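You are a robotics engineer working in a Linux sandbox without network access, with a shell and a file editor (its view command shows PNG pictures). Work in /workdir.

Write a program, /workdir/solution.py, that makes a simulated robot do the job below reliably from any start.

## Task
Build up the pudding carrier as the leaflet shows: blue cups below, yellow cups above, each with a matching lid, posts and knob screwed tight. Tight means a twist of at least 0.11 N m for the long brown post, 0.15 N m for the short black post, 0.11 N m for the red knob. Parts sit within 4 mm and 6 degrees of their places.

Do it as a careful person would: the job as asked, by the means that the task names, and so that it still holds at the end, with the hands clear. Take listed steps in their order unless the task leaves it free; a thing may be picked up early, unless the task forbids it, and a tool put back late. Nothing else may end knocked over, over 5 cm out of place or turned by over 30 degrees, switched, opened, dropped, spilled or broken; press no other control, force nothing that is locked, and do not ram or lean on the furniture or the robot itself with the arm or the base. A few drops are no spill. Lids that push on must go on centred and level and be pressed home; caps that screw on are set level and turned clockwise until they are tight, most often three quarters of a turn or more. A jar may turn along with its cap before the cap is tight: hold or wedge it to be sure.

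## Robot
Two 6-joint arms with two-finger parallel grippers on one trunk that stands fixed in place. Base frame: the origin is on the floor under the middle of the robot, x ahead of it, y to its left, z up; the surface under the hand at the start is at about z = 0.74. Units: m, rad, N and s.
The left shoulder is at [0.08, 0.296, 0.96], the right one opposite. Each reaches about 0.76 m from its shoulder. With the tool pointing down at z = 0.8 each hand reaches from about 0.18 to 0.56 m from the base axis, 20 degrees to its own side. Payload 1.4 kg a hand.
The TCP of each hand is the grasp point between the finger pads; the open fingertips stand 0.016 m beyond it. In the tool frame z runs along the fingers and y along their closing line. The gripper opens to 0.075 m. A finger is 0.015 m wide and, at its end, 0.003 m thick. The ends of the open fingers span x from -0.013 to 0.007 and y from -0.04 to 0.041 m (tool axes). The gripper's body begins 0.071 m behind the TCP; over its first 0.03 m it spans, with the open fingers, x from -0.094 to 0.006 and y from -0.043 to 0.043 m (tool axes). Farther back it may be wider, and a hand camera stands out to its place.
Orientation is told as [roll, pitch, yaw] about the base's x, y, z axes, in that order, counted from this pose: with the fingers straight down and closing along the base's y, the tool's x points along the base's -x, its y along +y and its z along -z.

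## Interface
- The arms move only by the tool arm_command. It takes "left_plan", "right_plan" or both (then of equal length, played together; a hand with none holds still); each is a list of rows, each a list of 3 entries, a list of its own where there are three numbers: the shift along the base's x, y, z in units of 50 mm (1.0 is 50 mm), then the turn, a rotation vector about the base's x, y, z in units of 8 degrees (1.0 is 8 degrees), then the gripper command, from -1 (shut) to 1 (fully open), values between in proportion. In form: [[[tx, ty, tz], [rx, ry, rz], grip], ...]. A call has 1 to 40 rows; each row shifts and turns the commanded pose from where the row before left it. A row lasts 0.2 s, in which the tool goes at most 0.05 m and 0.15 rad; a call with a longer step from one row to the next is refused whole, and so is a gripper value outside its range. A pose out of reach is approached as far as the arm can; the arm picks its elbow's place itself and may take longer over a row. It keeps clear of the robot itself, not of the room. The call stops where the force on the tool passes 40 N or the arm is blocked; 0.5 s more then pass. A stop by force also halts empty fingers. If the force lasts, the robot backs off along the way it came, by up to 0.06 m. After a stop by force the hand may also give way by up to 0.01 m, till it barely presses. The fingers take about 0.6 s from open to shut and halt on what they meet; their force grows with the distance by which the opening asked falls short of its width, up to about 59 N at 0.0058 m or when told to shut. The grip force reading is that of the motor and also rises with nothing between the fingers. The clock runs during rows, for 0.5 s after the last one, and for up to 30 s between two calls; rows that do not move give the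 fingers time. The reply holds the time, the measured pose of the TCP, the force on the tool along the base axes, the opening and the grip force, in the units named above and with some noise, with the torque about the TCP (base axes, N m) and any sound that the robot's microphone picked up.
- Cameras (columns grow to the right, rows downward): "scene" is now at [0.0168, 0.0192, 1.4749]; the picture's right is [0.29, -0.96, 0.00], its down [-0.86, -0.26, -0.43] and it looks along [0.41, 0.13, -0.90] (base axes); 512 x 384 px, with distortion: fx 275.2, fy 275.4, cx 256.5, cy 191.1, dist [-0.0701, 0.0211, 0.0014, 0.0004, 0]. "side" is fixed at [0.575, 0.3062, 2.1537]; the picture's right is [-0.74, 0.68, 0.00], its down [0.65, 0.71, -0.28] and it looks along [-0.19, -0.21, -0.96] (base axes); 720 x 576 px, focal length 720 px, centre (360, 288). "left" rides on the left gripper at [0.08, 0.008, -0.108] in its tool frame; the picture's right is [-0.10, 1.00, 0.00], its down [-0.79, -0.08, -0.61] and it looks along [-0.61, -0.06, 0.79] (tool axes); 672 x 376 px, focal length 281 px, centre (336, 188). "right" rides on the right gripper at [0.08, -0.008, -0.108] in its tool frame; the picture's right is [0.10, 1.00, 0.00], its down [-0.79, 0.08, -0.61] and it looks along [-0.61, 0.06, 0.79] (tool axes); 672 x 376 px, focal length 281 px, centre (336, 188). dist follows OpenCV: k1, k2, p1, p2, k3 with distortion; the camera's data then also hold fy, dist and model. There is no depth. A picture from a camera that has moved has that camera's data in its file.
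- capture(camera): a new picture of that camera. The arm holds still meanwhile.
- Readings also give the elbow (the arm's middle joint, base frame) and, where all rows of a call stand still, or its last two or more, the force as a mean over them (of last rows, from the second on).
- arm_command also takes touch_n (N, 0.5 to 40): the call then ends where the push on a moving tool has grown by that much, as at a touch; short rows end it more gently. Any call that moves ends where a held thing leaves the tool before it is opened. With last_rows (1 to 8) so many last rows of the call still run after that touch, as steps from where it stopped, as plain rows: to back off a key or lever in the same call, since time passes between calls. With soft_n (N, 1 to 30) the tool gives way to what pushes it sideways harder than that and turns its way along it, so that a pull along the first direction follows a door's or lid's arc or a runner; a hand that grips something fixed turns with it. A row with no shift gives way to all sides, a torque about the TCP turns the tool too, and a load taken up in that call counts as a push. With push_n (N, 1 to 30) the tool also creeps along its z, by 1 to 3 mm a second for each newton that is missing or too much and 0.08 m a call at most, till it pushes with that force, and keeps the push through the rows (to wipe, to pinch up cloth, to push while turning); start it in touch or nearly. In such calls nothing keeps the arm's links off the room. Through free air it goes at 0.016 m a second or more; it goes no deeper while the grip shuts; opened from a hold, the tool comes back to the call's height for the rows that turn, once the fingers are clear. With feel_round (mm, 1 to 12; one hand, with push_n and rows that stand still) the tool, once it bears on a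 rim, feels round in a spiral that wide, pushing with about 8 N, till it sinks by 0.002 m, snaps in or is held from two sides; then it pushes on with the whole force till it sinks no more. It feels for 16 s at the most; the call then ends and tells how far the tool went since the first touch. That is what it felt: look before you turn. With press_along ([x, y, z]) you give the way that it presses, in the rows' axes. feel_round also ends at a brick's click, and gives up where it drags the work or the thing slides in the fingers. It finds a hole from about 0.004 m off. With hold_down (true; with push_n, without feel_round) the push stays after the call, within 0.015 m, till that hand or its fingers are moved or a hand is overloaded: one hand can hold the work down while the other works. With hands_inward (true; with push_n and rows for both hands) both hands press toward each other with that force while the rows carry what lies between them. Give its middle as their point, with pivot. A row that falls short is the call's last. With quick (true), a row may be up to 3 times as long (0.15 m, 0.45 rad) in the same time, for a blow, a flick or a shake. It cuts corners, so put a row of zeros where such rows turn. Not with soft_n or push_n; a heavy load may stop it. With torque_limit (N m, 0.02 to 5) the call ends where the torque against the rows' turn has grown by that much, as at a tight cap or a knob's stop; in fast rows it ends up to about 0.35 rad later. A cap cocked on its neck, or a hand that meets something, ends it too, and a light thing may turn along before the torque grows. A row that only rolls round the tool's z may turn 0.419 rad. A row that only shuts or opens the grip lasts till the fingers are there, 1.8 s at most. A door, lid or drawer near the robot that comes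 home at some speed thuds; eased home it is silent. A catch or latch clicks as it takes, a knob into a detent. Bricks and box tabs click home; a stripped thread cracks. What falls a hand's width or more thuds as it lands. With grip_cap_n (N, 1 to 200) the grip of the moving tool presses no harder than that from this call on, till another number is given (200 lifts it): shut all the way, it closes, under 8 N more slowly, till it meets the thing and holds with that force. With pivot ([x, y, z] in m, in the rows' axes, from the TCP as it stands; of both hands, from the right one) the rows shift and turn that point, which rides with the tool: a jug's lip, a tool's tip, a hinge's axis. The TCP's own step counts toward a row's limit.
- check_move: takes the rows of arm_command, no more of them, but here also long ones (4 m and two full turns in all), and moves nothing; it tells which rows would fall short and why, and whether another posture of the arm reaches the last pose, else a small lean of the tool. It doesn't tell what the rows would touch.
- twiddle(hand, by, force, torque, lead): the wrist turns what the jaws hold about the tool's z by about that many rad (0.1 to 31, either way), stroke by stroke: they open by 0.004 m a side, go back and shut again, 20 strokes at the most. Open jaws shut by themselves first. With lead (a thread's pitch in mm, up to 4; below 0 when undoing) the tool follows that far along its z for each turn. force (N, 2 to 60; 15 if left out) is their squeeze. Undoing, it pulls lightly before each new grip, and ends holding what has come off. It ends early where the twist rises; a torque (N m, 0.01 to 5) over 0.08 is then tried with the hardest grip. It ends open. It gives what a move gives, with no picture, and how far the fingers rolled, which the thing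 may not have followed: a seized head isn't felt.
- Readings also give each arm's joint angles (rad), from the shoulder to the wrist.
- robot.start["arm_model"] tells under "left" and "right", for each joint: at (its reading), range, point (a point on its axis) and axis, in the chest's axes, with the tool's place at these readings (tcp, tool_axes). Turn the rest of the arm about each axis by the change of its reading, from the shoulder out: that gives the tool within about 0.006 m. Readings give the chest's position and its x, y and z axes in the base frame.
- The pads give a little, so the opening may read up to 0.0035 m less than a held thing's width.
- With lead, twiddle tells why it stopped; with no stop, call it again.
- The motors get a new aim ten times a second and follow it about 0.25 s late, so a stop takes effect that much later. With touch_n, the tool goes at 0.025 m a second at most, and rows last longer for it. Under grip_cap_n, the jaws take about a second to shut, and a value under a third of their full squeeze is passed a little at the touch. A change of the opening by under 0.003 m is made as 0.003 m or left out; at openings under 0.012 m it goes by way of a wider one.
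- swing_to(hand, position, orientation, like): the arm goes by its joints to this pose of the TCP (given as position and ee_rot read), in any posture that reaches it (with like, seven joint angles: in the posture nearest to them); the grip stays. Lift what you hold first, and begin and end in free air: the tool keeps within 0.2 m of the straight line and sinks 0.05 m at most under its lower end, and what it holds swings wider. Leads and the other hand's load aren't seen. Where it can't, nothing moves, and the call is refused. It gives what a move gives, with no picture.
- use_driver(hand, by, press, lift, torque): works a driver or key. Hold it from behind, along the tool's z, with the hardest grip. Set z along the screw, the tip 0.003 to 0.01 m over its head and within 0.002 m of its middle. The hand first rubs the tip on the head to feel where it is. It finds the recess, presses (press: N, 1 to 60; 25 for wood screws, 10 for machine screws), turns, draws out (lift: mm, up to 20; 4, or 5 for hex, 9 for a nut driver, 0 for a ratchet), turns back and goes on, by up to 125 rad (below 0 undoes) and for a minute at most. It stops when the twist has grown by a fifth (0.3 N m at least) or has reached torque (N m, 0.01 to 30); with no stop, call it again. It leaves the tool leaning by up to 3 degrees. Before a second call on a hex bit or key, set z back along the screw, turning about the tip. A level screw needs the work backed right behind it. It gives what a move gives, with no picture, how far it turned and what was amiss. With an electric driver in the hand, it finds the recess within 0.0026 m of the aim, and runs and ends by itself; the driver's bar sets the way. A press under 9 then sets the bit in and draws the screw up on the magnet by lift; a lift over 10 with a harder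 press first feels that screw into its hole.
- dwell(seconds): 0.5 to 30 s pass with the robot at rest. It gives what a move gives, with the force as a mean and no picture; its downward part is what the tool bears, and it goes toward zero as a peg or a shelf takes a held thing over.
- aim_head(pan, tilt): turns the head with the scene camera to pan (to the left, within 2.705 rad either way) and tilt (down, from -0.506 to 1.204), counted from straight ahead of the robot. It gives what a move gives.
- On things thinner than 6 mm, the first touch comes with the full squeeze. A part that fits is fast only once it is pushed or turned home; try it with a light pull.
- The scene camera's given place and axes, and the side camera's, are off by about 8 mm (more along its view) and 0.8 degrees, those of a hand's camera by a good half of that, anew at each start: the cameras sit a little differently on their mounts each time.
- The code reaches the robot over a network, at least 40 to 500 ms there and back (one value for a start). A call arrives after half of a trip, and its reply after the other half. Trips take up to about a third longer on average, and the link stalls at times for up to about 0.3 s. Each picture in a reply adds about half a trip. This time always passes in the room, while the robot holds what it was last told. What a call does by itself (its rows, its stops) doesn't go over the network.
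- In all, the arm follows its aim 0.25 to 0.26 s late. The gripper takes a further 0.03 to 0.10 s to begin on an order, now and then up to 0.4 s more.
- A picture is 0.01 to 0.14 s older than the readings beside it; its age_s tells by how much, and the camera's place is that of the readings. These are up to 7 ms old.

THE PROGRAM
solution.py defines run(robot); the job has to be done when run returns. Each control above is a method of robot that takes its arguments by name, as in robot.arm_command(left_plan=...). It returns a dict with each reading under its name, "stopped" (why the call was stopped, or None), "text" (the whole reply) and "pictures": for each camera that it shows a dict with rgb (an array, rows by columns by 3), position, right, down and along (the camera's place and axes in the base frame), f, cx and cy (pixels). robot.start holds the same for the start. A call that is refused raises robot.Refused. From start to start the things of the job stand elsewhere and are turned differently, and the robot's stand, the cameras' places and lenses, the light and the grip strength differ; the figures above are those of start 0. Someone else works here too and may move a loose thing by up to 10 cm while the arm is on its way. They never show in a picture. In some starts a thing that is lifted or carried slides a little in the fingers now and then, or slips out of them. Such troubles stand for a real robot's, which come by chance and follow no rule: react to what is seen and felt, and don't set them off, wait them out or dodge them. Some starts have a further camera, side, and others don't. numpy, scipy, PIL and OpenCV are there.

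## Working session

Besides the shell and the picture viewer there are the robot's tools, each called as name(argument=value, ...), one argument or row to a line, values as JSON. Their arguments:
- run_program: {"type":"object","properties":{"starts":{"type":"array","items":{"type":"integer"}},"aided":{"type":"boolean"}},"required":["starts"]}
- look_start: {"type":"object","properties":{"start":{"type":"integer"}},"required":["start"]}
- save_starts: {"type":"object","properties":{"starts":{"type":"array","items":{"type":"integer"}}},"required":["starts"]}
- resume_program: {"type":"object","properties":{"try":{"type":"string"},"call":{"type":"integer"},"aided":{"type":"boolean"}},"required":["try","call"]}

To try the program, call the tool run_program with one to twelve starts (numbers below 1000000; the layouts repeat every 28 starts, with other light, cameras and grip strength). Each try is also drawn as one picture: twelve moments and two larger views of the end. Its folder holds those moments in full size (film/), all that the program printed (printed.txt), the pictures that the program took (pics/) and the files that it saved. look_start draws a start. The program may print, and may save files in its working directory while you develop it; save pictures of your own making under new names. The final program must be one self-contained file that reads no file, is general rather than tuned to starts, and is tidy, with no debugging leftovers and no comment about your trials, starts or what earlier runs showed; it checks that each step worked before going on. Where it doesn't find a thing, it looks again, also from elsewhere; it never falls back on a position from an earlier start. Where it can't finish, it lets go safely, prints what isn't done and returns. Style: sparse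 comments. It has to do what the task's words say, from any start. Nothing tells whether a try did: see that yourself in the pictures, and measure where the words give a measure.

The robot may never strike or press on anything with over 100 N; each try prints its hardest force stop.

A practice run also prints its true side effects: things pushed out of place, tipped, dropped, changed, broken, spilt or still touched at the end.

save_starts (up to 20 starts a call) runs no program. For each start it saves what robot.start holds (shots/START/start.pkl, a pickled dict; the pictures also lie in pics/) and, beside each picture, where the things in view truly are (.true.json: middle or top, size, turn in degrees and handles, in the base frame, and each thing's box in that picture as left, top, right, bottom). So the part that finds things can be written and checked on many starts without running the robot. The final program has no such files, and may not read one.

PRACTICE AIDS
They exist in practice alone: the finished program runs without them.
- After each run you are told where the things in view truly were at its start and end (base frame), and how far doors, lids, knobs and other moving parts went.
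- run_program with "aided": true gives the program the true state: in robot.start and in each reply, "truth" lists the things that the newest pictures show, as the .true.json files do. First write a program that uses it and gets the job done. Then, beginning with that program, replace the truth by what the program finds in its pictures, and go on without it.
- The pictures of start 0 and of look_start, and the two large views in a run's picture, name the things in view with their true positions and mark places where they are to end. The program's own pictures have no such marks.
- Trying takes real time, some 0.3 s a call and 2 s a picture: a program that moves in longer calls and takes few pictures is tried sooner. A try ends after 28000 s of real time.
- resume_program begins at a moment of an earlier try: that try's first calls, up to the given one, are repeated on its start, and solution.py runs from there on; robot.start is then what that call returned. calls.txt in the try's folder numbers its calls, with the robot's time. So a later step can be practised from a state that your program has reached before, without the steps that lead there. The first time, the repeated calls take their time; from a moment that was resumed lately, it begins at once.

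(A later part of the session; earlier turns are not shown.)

run_program(
  starts=[154,155,156,157,158,159],
)

```text
start 154: the program ran to its end; ended at 1867 s after 890 calls; force stops 0; side effects: none; picture: runs/037_start154/film.png
truly, at the start (base frame, m): upper tier middle [0.519, -0.185, 0.764], turned -90.0 degrees; blue pudding cup middle [0.532, 0.191, 0.775], turned 1.0 degrees; blue cup lid middle [0.484, 0.396, 0.767], turned 32.0 degrees; blue pudding cup middle [0.459, 0.287, 0.775], turned -90.0 degrees; blue cup lid middle [0.325, 0.216, 0.767], turned 175.0 degrees; blue pudding cup middle [0.313, -0.11, 0.775], turned -152.0 degrees; blue cup lid middle [0.301, -0.023, 0.767], turned 25.0 degrees; yellow pudding cup middle [0.533, 0.29, 0.775], turned -104.0 degrees; yellow cup lid middle [0.359, 0.287, 0.767], turned -90.0 degrees; yellow pudding cup middle [0.637, 0.382, 0.769], turned -61.0 degrees; yellow cup lid middle [0.365, 0.423, 0.767], turned 41.0 degrees; yellow pudding cup middle [0.434, 0.198, 0.775], turned 176.0 degrees; yellow cup lid middle [0.46, -0.339, 0.763], turned 25.0 degrees; long brown post middle [0.339, 0.11, 0.806], turned -90.0 degrees; short black post middle [0.339, 0.05, 0.792], turned -90.0 degrees; red knob middle [0.351, -0.395, 0.753], turned -118.0 degrees
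truly, at the end (base frame, m): upper tier middle [0.479, 0.051, 0.849], turned -89.0 degrees; blue pudding cup middle [0.507, 0.003, 0.788], turned 71.0 degrees; blue cup lid middle [0.506, 0.097, 0.816], turned 88.0 degrees; blue pudding cup middle [0.425, 0.05, 0.788], turned 135.0 degrees; blue cup lid middle [0.426, 0.05, 0.816], turned 115.0 degrees; blue pudding cup middle [0.507, 0.096, 0.788], turned -126.0 degrees; blue cup lid middle [0.506, 0.003, 0.816], turned 37.0 degrees; yellow pudding cup middle [0.506, 0.096, 0.863], turned -108.0 degrees; yellow cup lid middle [0.507, 0.005, 0.891], turned -94.0 degrees; yellow pudding cup middle [0.426, 0.05, 0.863], turned -90.0 degrees; yellow cup lid middle [0.505, 0.096, 0.891], turned 77.0 degrees; yellow pudding cup middle [0.506, 0.005, 0.863], turned -158.0 degrees; yellow cup lid middle [0.427, 0.05, 0.891], turned 179.0 degrees; long brown post middle [0.479, 0.051, 0.819], turned -44.0 degrees; short black post middle [0.479, 0.051, 0.897], turned -71.0 degrees; red knob middle [0.479, 0.051, 0.936], turned -118.0 degrees
The pudding carrier is built.

start 155: the program ran to its end; ended at 1657 s after 885 calls; force stops 0; side effects: none; picture: runs/037_start155/film.png
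truly, at the start (base frame, m): upper tier middle [0.469, -0.185, 0.764], turned -90.0 degrees; blue pudding cup middle [0.526, 0.193, 0.775], turned -170.0 degrees; blue cup lid middle [0.341, 0.38, 0.767], turned 117.0 degrees; blue pudding cup middle [0.446, 0.285, 0.775], turned -155.0 degrees; blue cup lid middle [0.264, 0.144, 0.767], turned -29.0 degrees; blue pudding cup middle [0.391, -0.326, 0.775], turned 13.0 degrees; blue cup lid middle [0.309, -0.187, 0.767], turned -90.0 degrees; yellow pudding cup middle [0.563, 0.12, 0.775], turned 94.0 degrees; yellow cup lid middle [0.309, 0.287, 0.767], turned -90.0 degrees; yellow pudding cup middle [0.563, 0.356, 0.775], turned -20.0 degrees; yellow cup lid middle [0.251, 0.404, 0.767], turned 49.0 degrees; yellow pudding cup middle [0.409, 0.2, 0.775], turned -90.0 degrees; yellow cup lid middle [0.24, -0.262, 0.763], turned -81.0 degrees; long brown post middle [0.58, 0.234, 0.764], turned -76.0 degrees; short black post middle [0.289, 0.05, 0.792], turned -90.0 degrees; red knob middle [0.277, -0.046, 0.767], turned -143.0 degrees
truly, at the end (base frame, m): upper tier middle [0.429, 0.05, 0.849], turned -89.0 degrees; blue pudding cup middle [0.375, 0.05, 0.788], turned 0.0 degrees; blue cup lid middle [0.453, 0.097, 0.816], turned 67.0 degrees; blue pudding cup middle [0.456, 0.004, 0.788], turned -86.0 degrees; blue cup lid middle [0.375, 0.051, 0.816], turned -94.0 degrees; blue pudding cup middle [0.454, 0.097, 0.788], turned -27.0 degrees; blue cup lid middle [0.455, 0.003, 0.816], turned 10.0 degrees; yellow pudding cup middle [0.376, 0.05, 0.863], turned 145.0 degrees; yellow cup lid middle [0.455, 0.003, 0.891], turned -99.0 degrees; yellow pudding cup middle [0.456, 0.096, 0.863], turned -25.0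 degrees; yellow cup lid middle [0.456, 0.095, 0.891], turned 95.0 degrees; yellow pudding cup middle [0.455, 0.004, 0.863], turned -37.0 degrees; yellow cup lid middle [0.375, 0.049, 0.891], turned 62.0 degrees; long brown post middle [0.429, 0.05, 0.819], turned 143.0 degrees; short black post middle [0.429, 0.05, 0.897], turned 5.0 degrees; red knob middle [0.429, 0.05, 0.936], turned -114.0 degrees
Setback: the blue lid doesn't sit in its place
The pudding carrier is built.

start 156: the program ran to its end; ended at 1726 s after 856 calls; force stops 0; side effects: none; picture: runs/037_start156/film.png
truly, at the start (base frame, m): upper tier middle [0.522, -0.319, 0.764], turned -145.0 degrees; blue pudding cup middle [0.657, 0.056, 0.767], turned -51.0 degrees; blue cup lid middle [0.398, 0.275, 0.767], turned 153.0 degrees; blue pudding cup middle [0.493, 0.105, 0.775], turned -19.0 degrees; blue cup lid middle [0.325, 0.072, 0.767], turned -105.0 degrees; blue pudding cup middle [0.359, -0.2, 0.775], turned -90.0 degrees; blue cup lid middle [0.335, -0.294, 0.767], turned 111.0 degrees; yellow pudding cup middle [0.637, 0.168, 0.768], turned 79.0 degrees; yellow cup lid middle [0.289, 0.232, 0.763], turned 151.0 degrees; yellow pudding cup middle [0.607, 0.347, 0.769], turned 55.0 degrees; yellow cup lid middle [0.313, 0.341, 0.762], turned 12.0 degrees; yellow pudding cup middle [0.489, 0.314, 0.775], turned 105.0 degrees; yellow cup lid middle [0.348, -0.423, 0.767], turned 110.0 degrees; long brown post middle [0.313, -0.028, 0.767], turned 37.0 degrees; short black post middle [0.612, -0.146, 0.764], turned 68.0 degrees; red knob middle [0.324, -0.135, 0.767], turned -73.0 degrees
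truly, at the end (base frame, m): upper tier middle [0.478, -0.049, 0.849], turned 152.0 degrees; blue pudding cup middle [0.425, -0.047, 0.788], turned 26.0 degrees; blue cup lid middle [0.424, -0.047, 0.816], turned -157.0 degrees; blue pudding cup middle [0.506, -0.097, 0.788], turned 31.0 degrees; blue cup lid middle [0.506, -0.003, 0.816], turned -29.0 degrees; blue pudding cup middle [0.506, -0.003, 0.788], turned -115.0 degrees; blue cup lid middle [0.505, -0.097, 0.816], turned -165.0 degrees; yellow pudding cup middle [0.424, -0.05, 0.863], turned 33.0 degrees; yellow cup lid middle [0.426, -0.05, 0.891], turned 43.0 degrees; yellow pudding cup middle [0.503, -0.002, 0.863], turned -1.0 degrees; yellow cup lid middle [0.503, -0.003, 0.891], turned -110.0 degrees; yellow pudding cup middle [0.506, -0.096, 0.863], turned -2.0 degrees; yellow cup lid middle [0.505, -0.095, 0.891], turned -115.0 degrees; long brown post middle [0.478, -0.049, 0.819], turned -140.0 degrees; short black post middle [0.478, -0.049, 0.897], turned -83.0 degrees; red knob middle [0.478, -0.049, 0.936], turned 173.0 degrees
The pudding carrier is built.

start 157: the program ran to its end; ended at 1767 s after 793 calls; force stops 0; side effects: none; picture: runs/037_start157/film.png
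truly, at the start (base frame, m): upper tier middle [0.464, -0.205, 0.764], turned -76.0 degrees; blue pudding cup middle [0.586, 0.131, 0.769], turned -120.0 degrees; blue cup lid middle [0.58, 0.432, 0.762], turned 91.0 degrees; blue pudding cup middle [0.275, 0.397, 0.775], turned -30.0 degrees; blue cup lid middle [0.255, 0.203, 0.767], turned -161.0 degrees; blue pudding cup middle [0.27, -0.086, 0.775], turned 52.0 degrees; blue cup lid middle [0.266, -0.177, 0.767], turned -117.0 degrees; yellow pudding cup middle [0.477, 0.297, 0.775], turned 178.0 degrees; yellow cup lid middle [0.309, 0.287, 0.767], turned -90.0 degrees; yellow pudding cup middle [0.5, 0.474, 0.767], turned -180.0 degrees; yellow cup lid middle [0.354, 0.366, 0.767], turned 179.0 degrees; yellow pudding cup middle [0.389, 0.268, 0.775], turned -78.0 degrees; yellow cup lid middle [0.263, -0.281, 0.767], turned -12.0 degrees; long brown post middle [0.37, -0.069, 0.767], turned -178.0 degrees; short black post middle [0.288, 0.125, 0.766], turned -13.0 degrees; red knob middle [0.289, -0.01, 0.767], turned -90.0 degrees
truly, at the end (base frame, m): upper tier middle [0.428, 0.05, 0.849], turned -89.0 degrees; blue pudding cup middle [0.376, 0.049, 0.788], turned -163.0 degrees; blue cup lid middle [0.377, 0.049, 0.816], turned 35.0 degrees; blue pudding cup middle [0.455, 0.096, 0.788], turned -15.0 degrees; blue cup lid middle [0.457, 0.003, 0.816], turned -101.0 degrees; blue pudding cup middle [0.457, 0.004, 0.788], turned 122.0 degrees; blue cup lid middle [0.455, 0.095, 0.816], turned -68.0 degrees; yellow pudding cup middle [0.456, 0.004, 0.863], turned 54.0 degrees; yellow cup lid middle [0.454, 0.096, 0.891], turned -54.0 degrees; yellow pudding cup middle [0.376, 0.049, 0.863],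 turned 157.0 degrees; yellow cup lid middle [0.456, 0.006, 0.891], turned -141.0 degrees; yellow pudding cup middle [0.455, 0.096, 0.863], turned -172.0 degrees; yellow cup lid middle [0.377, 0.049, 0.891], turned 109.0 degrees; long brown post middle [0.428, 0.05, 0.819], turned -139.0 degrees; short black post middle [0.428, 0.05, 0.897], turned -164.0 degrees; red knob middle [0.428, 0.05, 0.936], turned -61.0 degrees
The pudding carrier is built.

start 158: the program ran to its end; ended at 1521 s after 915 calls; force stops 0; side effects: none; picture: runs/037_start158/film.png
truly, at the start (base frame, m): upper tier middle [0.519, -0.185, 0.764], turned -90.0 degrees; blue pudding cup middle [0.636, 0.125, 0.769], turned 171.0 degrees; blue cup lid middle [0.444, 0.417, 0.767], turned -175.0 degrees; blue pudding cup middle [0.638, 0.388, 0.768], turned -100.0 degrees; blue cup lid middle [0.446, 0.283, 0.767], turned 42.0 degrees; blue pudding cup middle [0.379, -0.114, 0.775], turned 6.0 degrees; blue cup lid middle [0.488, -0.321, 0.767], turned 160.0 degrees; yellow pudding cup middle [0.538, 0.327, 0.775], turned -60.0 degrees; yellow cup lid middle [0.313, 0.276, 0.767], turned 20.0 degrees; yellow pudding cup middle [0.552, 0.448, 0.769], turned -8.0 degrees; yellow cup lid middle [0.357, 0.395, 0.767], turned 95.0 degrees; yellow pudding cup middle [0.459, 0.2, 0.775], turned -90.0 degrees; yellow cup lid middle [0.379, -0.283, 0.767], turned 141.0 degrees; long brown post middle [0.332, 0.119, 0.767], turned 22.0 degrees; short black post middle [0.353, -0.188, 0.766], turned 29.0 degrees; red knob middle [0.339, -0.01, 0.767], turned -90.0 degrees
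truly, at the end (base frame, m): upper tier middle [0.478, 0.05, 0.849], turned -87.0 degrees; blue pudding cup middle [0.425, 0.048, 0.788], turned 168.0 degrees; blue cup lid middle [0.508, 0.005, 0.816], turned -152.0 degrees; blue pudding cup middle [0.505, 0.097, 0.788], turned -152.0 degrees; blue cup lid middle [0.505, 0.097, 0.816], turned 80.0 degrees; blue pudding cup middle [0.507, 0.006, 0.788], turned -21.0 degrees; blue cup lid middle [0.425, 0.048, 0.816], turned -67.0 degrees; yellow pudding cup middle [0.507, 0.006, 0.863], turned -17.0 degrees; yellow cup lid middle [0.504, 0.096, 0.891], turned 29.0 degrees; yellow pudding cup middle [0.425, 0.046, 0.863], turned -92.0 degrees; yellow cup lid middle [0.425, 0.045, 0.891], turned -45.0 degrees; yellow pudding cup middle [0.503, 0.096, 0.863], turned -21.0 degrees; yellow cup lid middle [0.507, 0.006, 0.891], turned -106.0 degrees; long brown post middle [0.478, 0.051, 0.819], turned 133.0 degrees; short black post middle [0.478, 0.051, 0.897], turned -165.0 degrees; red knob middle [0.478, 0.051, 0.936], turned 173.0 degrees
The pudding carrier is built.

start 159: the program ran to its end; ended at 1574 s after 936 calls; force stops 0; side effects: none; picture: runs/037_start159/film.png
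truly, at the start (base frame, m): upper tier middle [0.525, -0.361, 0.764], turned -67.0 degrees; blue pudding cup middle [0.559, 0.1, 0.775], turned -90.0 degrees; blue cup lid middle [0.526, 0.299, 0.767], turned -29.0 degrees; blue pudding cup middle [0.431, 0.191, 0.775], turned -149.0 degrees; blue cup lid middle [0.325, 0.102, 0.767], turned -17.0 degrees; blue pudding cup middle [0.359, -0.2, 0.775], turned -90.0 degrees; blue cup lid middle [0.363, -0.276, 0.767], turned 4.0 degrees; yellow pudding cup middle [0.659, 0.206, 0.767], turned -96.0 degrees; yellow cup lid middle [0.325, 0.235, 0.767], turned 50.0 degrees; yellow pudding cup middle [0.611, 0.316, 0.775], turned -101.0 degrees; yellow cup lid middle [0.357, 0.341, 0.762], turned 58.0 degrees; yellow pudding cup middle [0.332, 0.013, 0.775], turned -178.0 degrees; yellow cup lid middle [0.317, -0.354, 0.767], turned 170.0 degrees; long brown post middle [0.345, -0.101, 0.767], turned 98.0 degrees; short black post middle [0.47, 0.108, 0.766], turned 93.0 degrees; red knob middle [0.278, -0.171, 0.756], turned -80.0 degrees
truly, at the end (base frame, m): upper tier middle [0.479, -0.05, 0.849], turned -88.0 degrees; blue pudding cup middle [0.425, -0.052, 0.788], turned -44.0 degrees; blue cup lid middle [0.424, -0.053, 0.816], turned 21.0 degrees; blue pudding cup middle [0.506, -0.005, 0.788], turned -148.0 degrees; blue cup lid middle [0.507, -0.095, 0.816], turned 23.0 degrees; blue pudding cup middle [0.506, -0.096, 0.788], turned -159.0 degrees; blue cup lid middle [0.506, -0.005, 0.816], turned -51.0 degrees; yellow pudding cup middle [0.425, -0.052, 0.863], turned -173.0 degrees; yellow cup lid middle [0.508, -0.096, 0.891], turned 17.0 degrees; yellow pudding cup middle [0.504, -0.004, 0.863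], turned -119.0 degrees; yellow cup lid middle [0.425, -0.053, 0.891], turned -72.0 degrees; yellow pudding cup middle [0.507, -0.096, 0.863], turned -156.0 degrees; yellow cup lid middle [0.505, -0.004, 0.891], turned 132.0 degrees; long brown post middle [0.479, -0.05, 0.819], turned -132.0 degrees; short black post middle [0.479, -0.05, 0.897], turned 146.0 degrees; red knob middle [0.479, -0.05, 0.936], turned 56.0 degrees
The pudding carrier is built.
```

```bash
cd /workdir && cat > t_end037.py <<'E'
import numpy as np
D={
154:dict(c=(.479,.051),t=-89,b=[(.507,.003),(.425,.05),(.507,.096)],bl=[(.506,.097),(.426,.05),(.506,.003)],y=[(.506,.096),(.426,.05),(.506,.005)],yl=[(.507,.005),(.505,.096),(.427,.05)]),
155:dict(c=(.429,.05),t=-89,b=[(.375,.05),(.456,.004),(.454,.097)],bl=[(.453,.097),(.375,.051),(.455,.003)],y=[(.376,.05),(.456,.096),(.455,.004)],yl=[(.455,.003),(.456,.095),(.375,.049)]),
156:dict(c=(.478,-.049),t=152,b=[(.425,-.047),(.506,-.097),(.506,-.003)],bl=[(.424,-.047),(.506,-.003),(.505,-.097)],y=[(.424,-.05),(.503,-.002),(.506,-.096)],yl=[(.426,-.05),(.503,-.003),(.505,-.095)]),
157:dict(c=(.428,.05),t=-89,b=[(.376,.049),(.455,.096),(.457,.004)],bl=[(.377,.049),(.457,.003),(.455,.095)],y=[(.456,.004),(.376,.049),(.455,.096)],yl=[(.454,.096),(.456,.006),(.377,.049)]),
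158:dict(c=(.478,.0505),t=-87,b=[(.425,.048),(.505,.097),(.507,.006)],bl=[(.508,.005),(.505,.097),(.425,.048)],y=[(.507,.006),(.425,.046),(.503,.096)],yl=[(.504,.096),(.425,.045),(.507,.006)]),
159:dict(c=(.479,-.05),t=-88,b=[(.425,-.052),(.506,-.005),(.506,-.096)],bl=[(.424,-.053),(.507,-.095),(.506,-.005)],y=[(.425,-.052),(.504,-.004),(.507,-.096)],yl=[(.508,-.096),(.425,-.053),(.505,-.004)]),
}
E
sed -n '/^R=/,$p' t_end035.py >> t_end037.py; python t_end037.py; cmp solution.py runs/037_start154/solution.py && cmp solution.py sol_035.py && echo final-ok; cat runs/035_start*/printed.txt runs/037_start*/printed.txt | cut -c1-60 | sort | uniq -c
```

```text
154 base yaw -0.2 tier yaw 1 blue/ring 1.9 lid/cup 1.4 | yellow/tier ring 2.4 yellow/base 1.7 lid/cup 1.0 lid/base 2.3
155 base yaw 0.8 tier yaw 1 blue/ring 1.4 lid/cup 1.4 | yellow/tier ring 1.8 yellow/base 1.7 lid/cup 1.4 lid/base 2.2
156 base yaw -1.1 tier yaw 2 blue/ring 2.0 lid/cup 1.0 | yellow/tier ring 1.4 yellow/base 3.0 lid/cup 2.0 lid/base 2.9
157 base yaw 1.0 tier yaw 1 blue/ring 2.0 lid/cup 1.0 | yellow/tier ring 2.0 yellow/base 2.0 lid/cup 2.0 lid/base 3.0
158 base yaw 1.9 tier yaw 3 blue/ring 1.9 lid/cup 1.4 | yellow/tier ring 2.7 yellow/base 2.9 lid/cup 1.0 lid/base 3.8
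159 base yaw 0.5 tier yaw 2 blue/ring 2.1 lid/cup 1.4 | yellow/tier ring 1.7 yellow/base 1.9 lid/cup 1.0 lid/base 2.5
final-ok
      1 Setback: the blue cup can't be set down as it is held
      1 Setback: the blue cup doesn't sit in its place
      1 Setback: the blue lid doesn't sit in its place
      1 Setback: the left arm has run into something
      1 Setback: the left arm stopped: stopped in row 16 (left hand)
      1 Setback: the left arm stopped: stopped in row 18 (left hand)
      1 Setback: the long post can't be gripped where it lies
      1 Setback: the right arm has run into something
      1 Setback: the right arm stopped: stopped in row 3 (right hand
      1 Setback: the right arm stopped: stopped in row 5 (right hand
     18 The pudding carrier is built.
```

View /workdir/runs/037_start158/film.png

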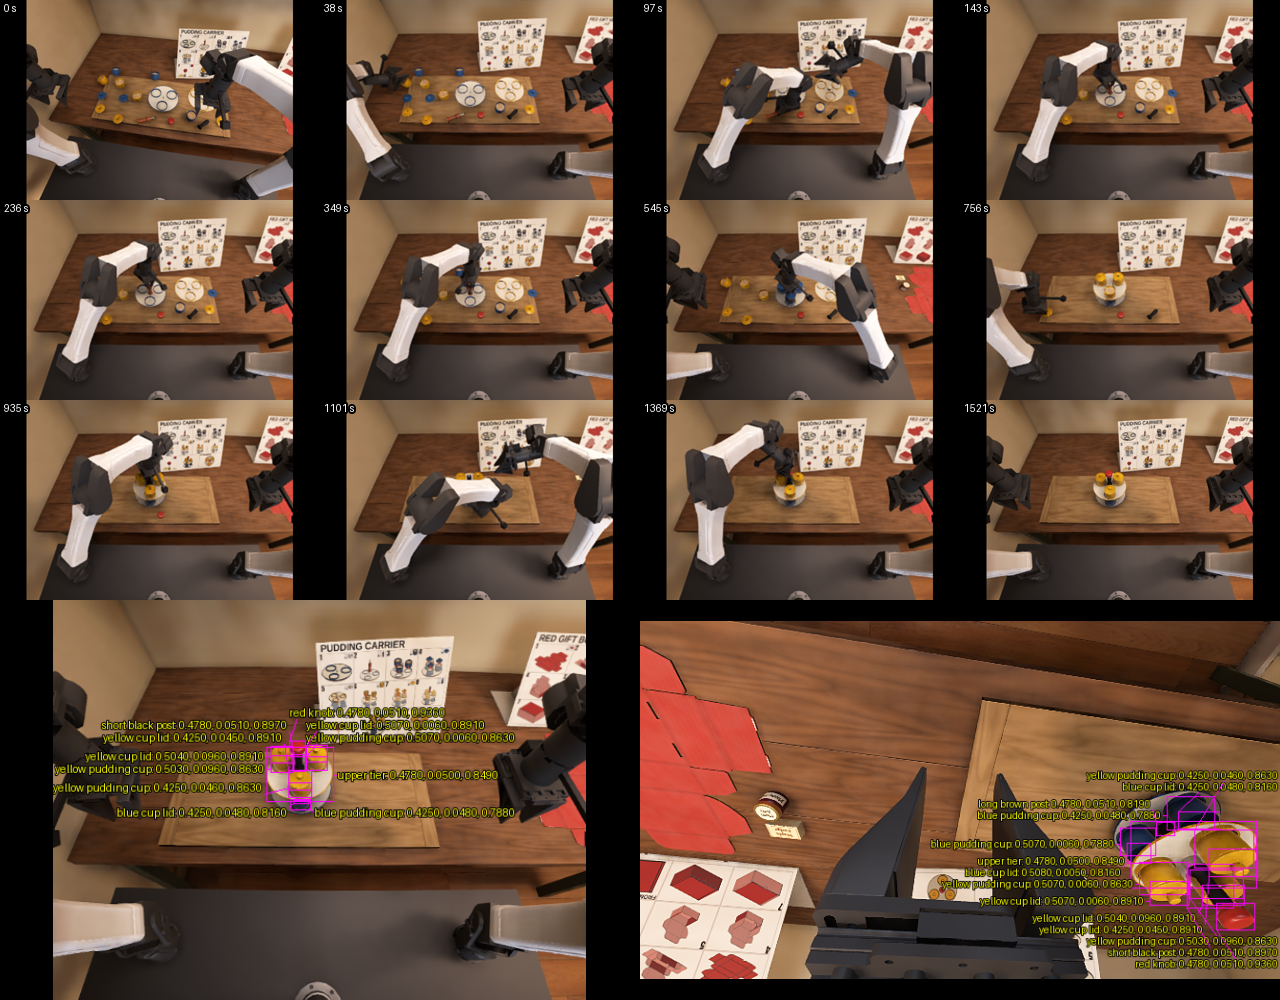

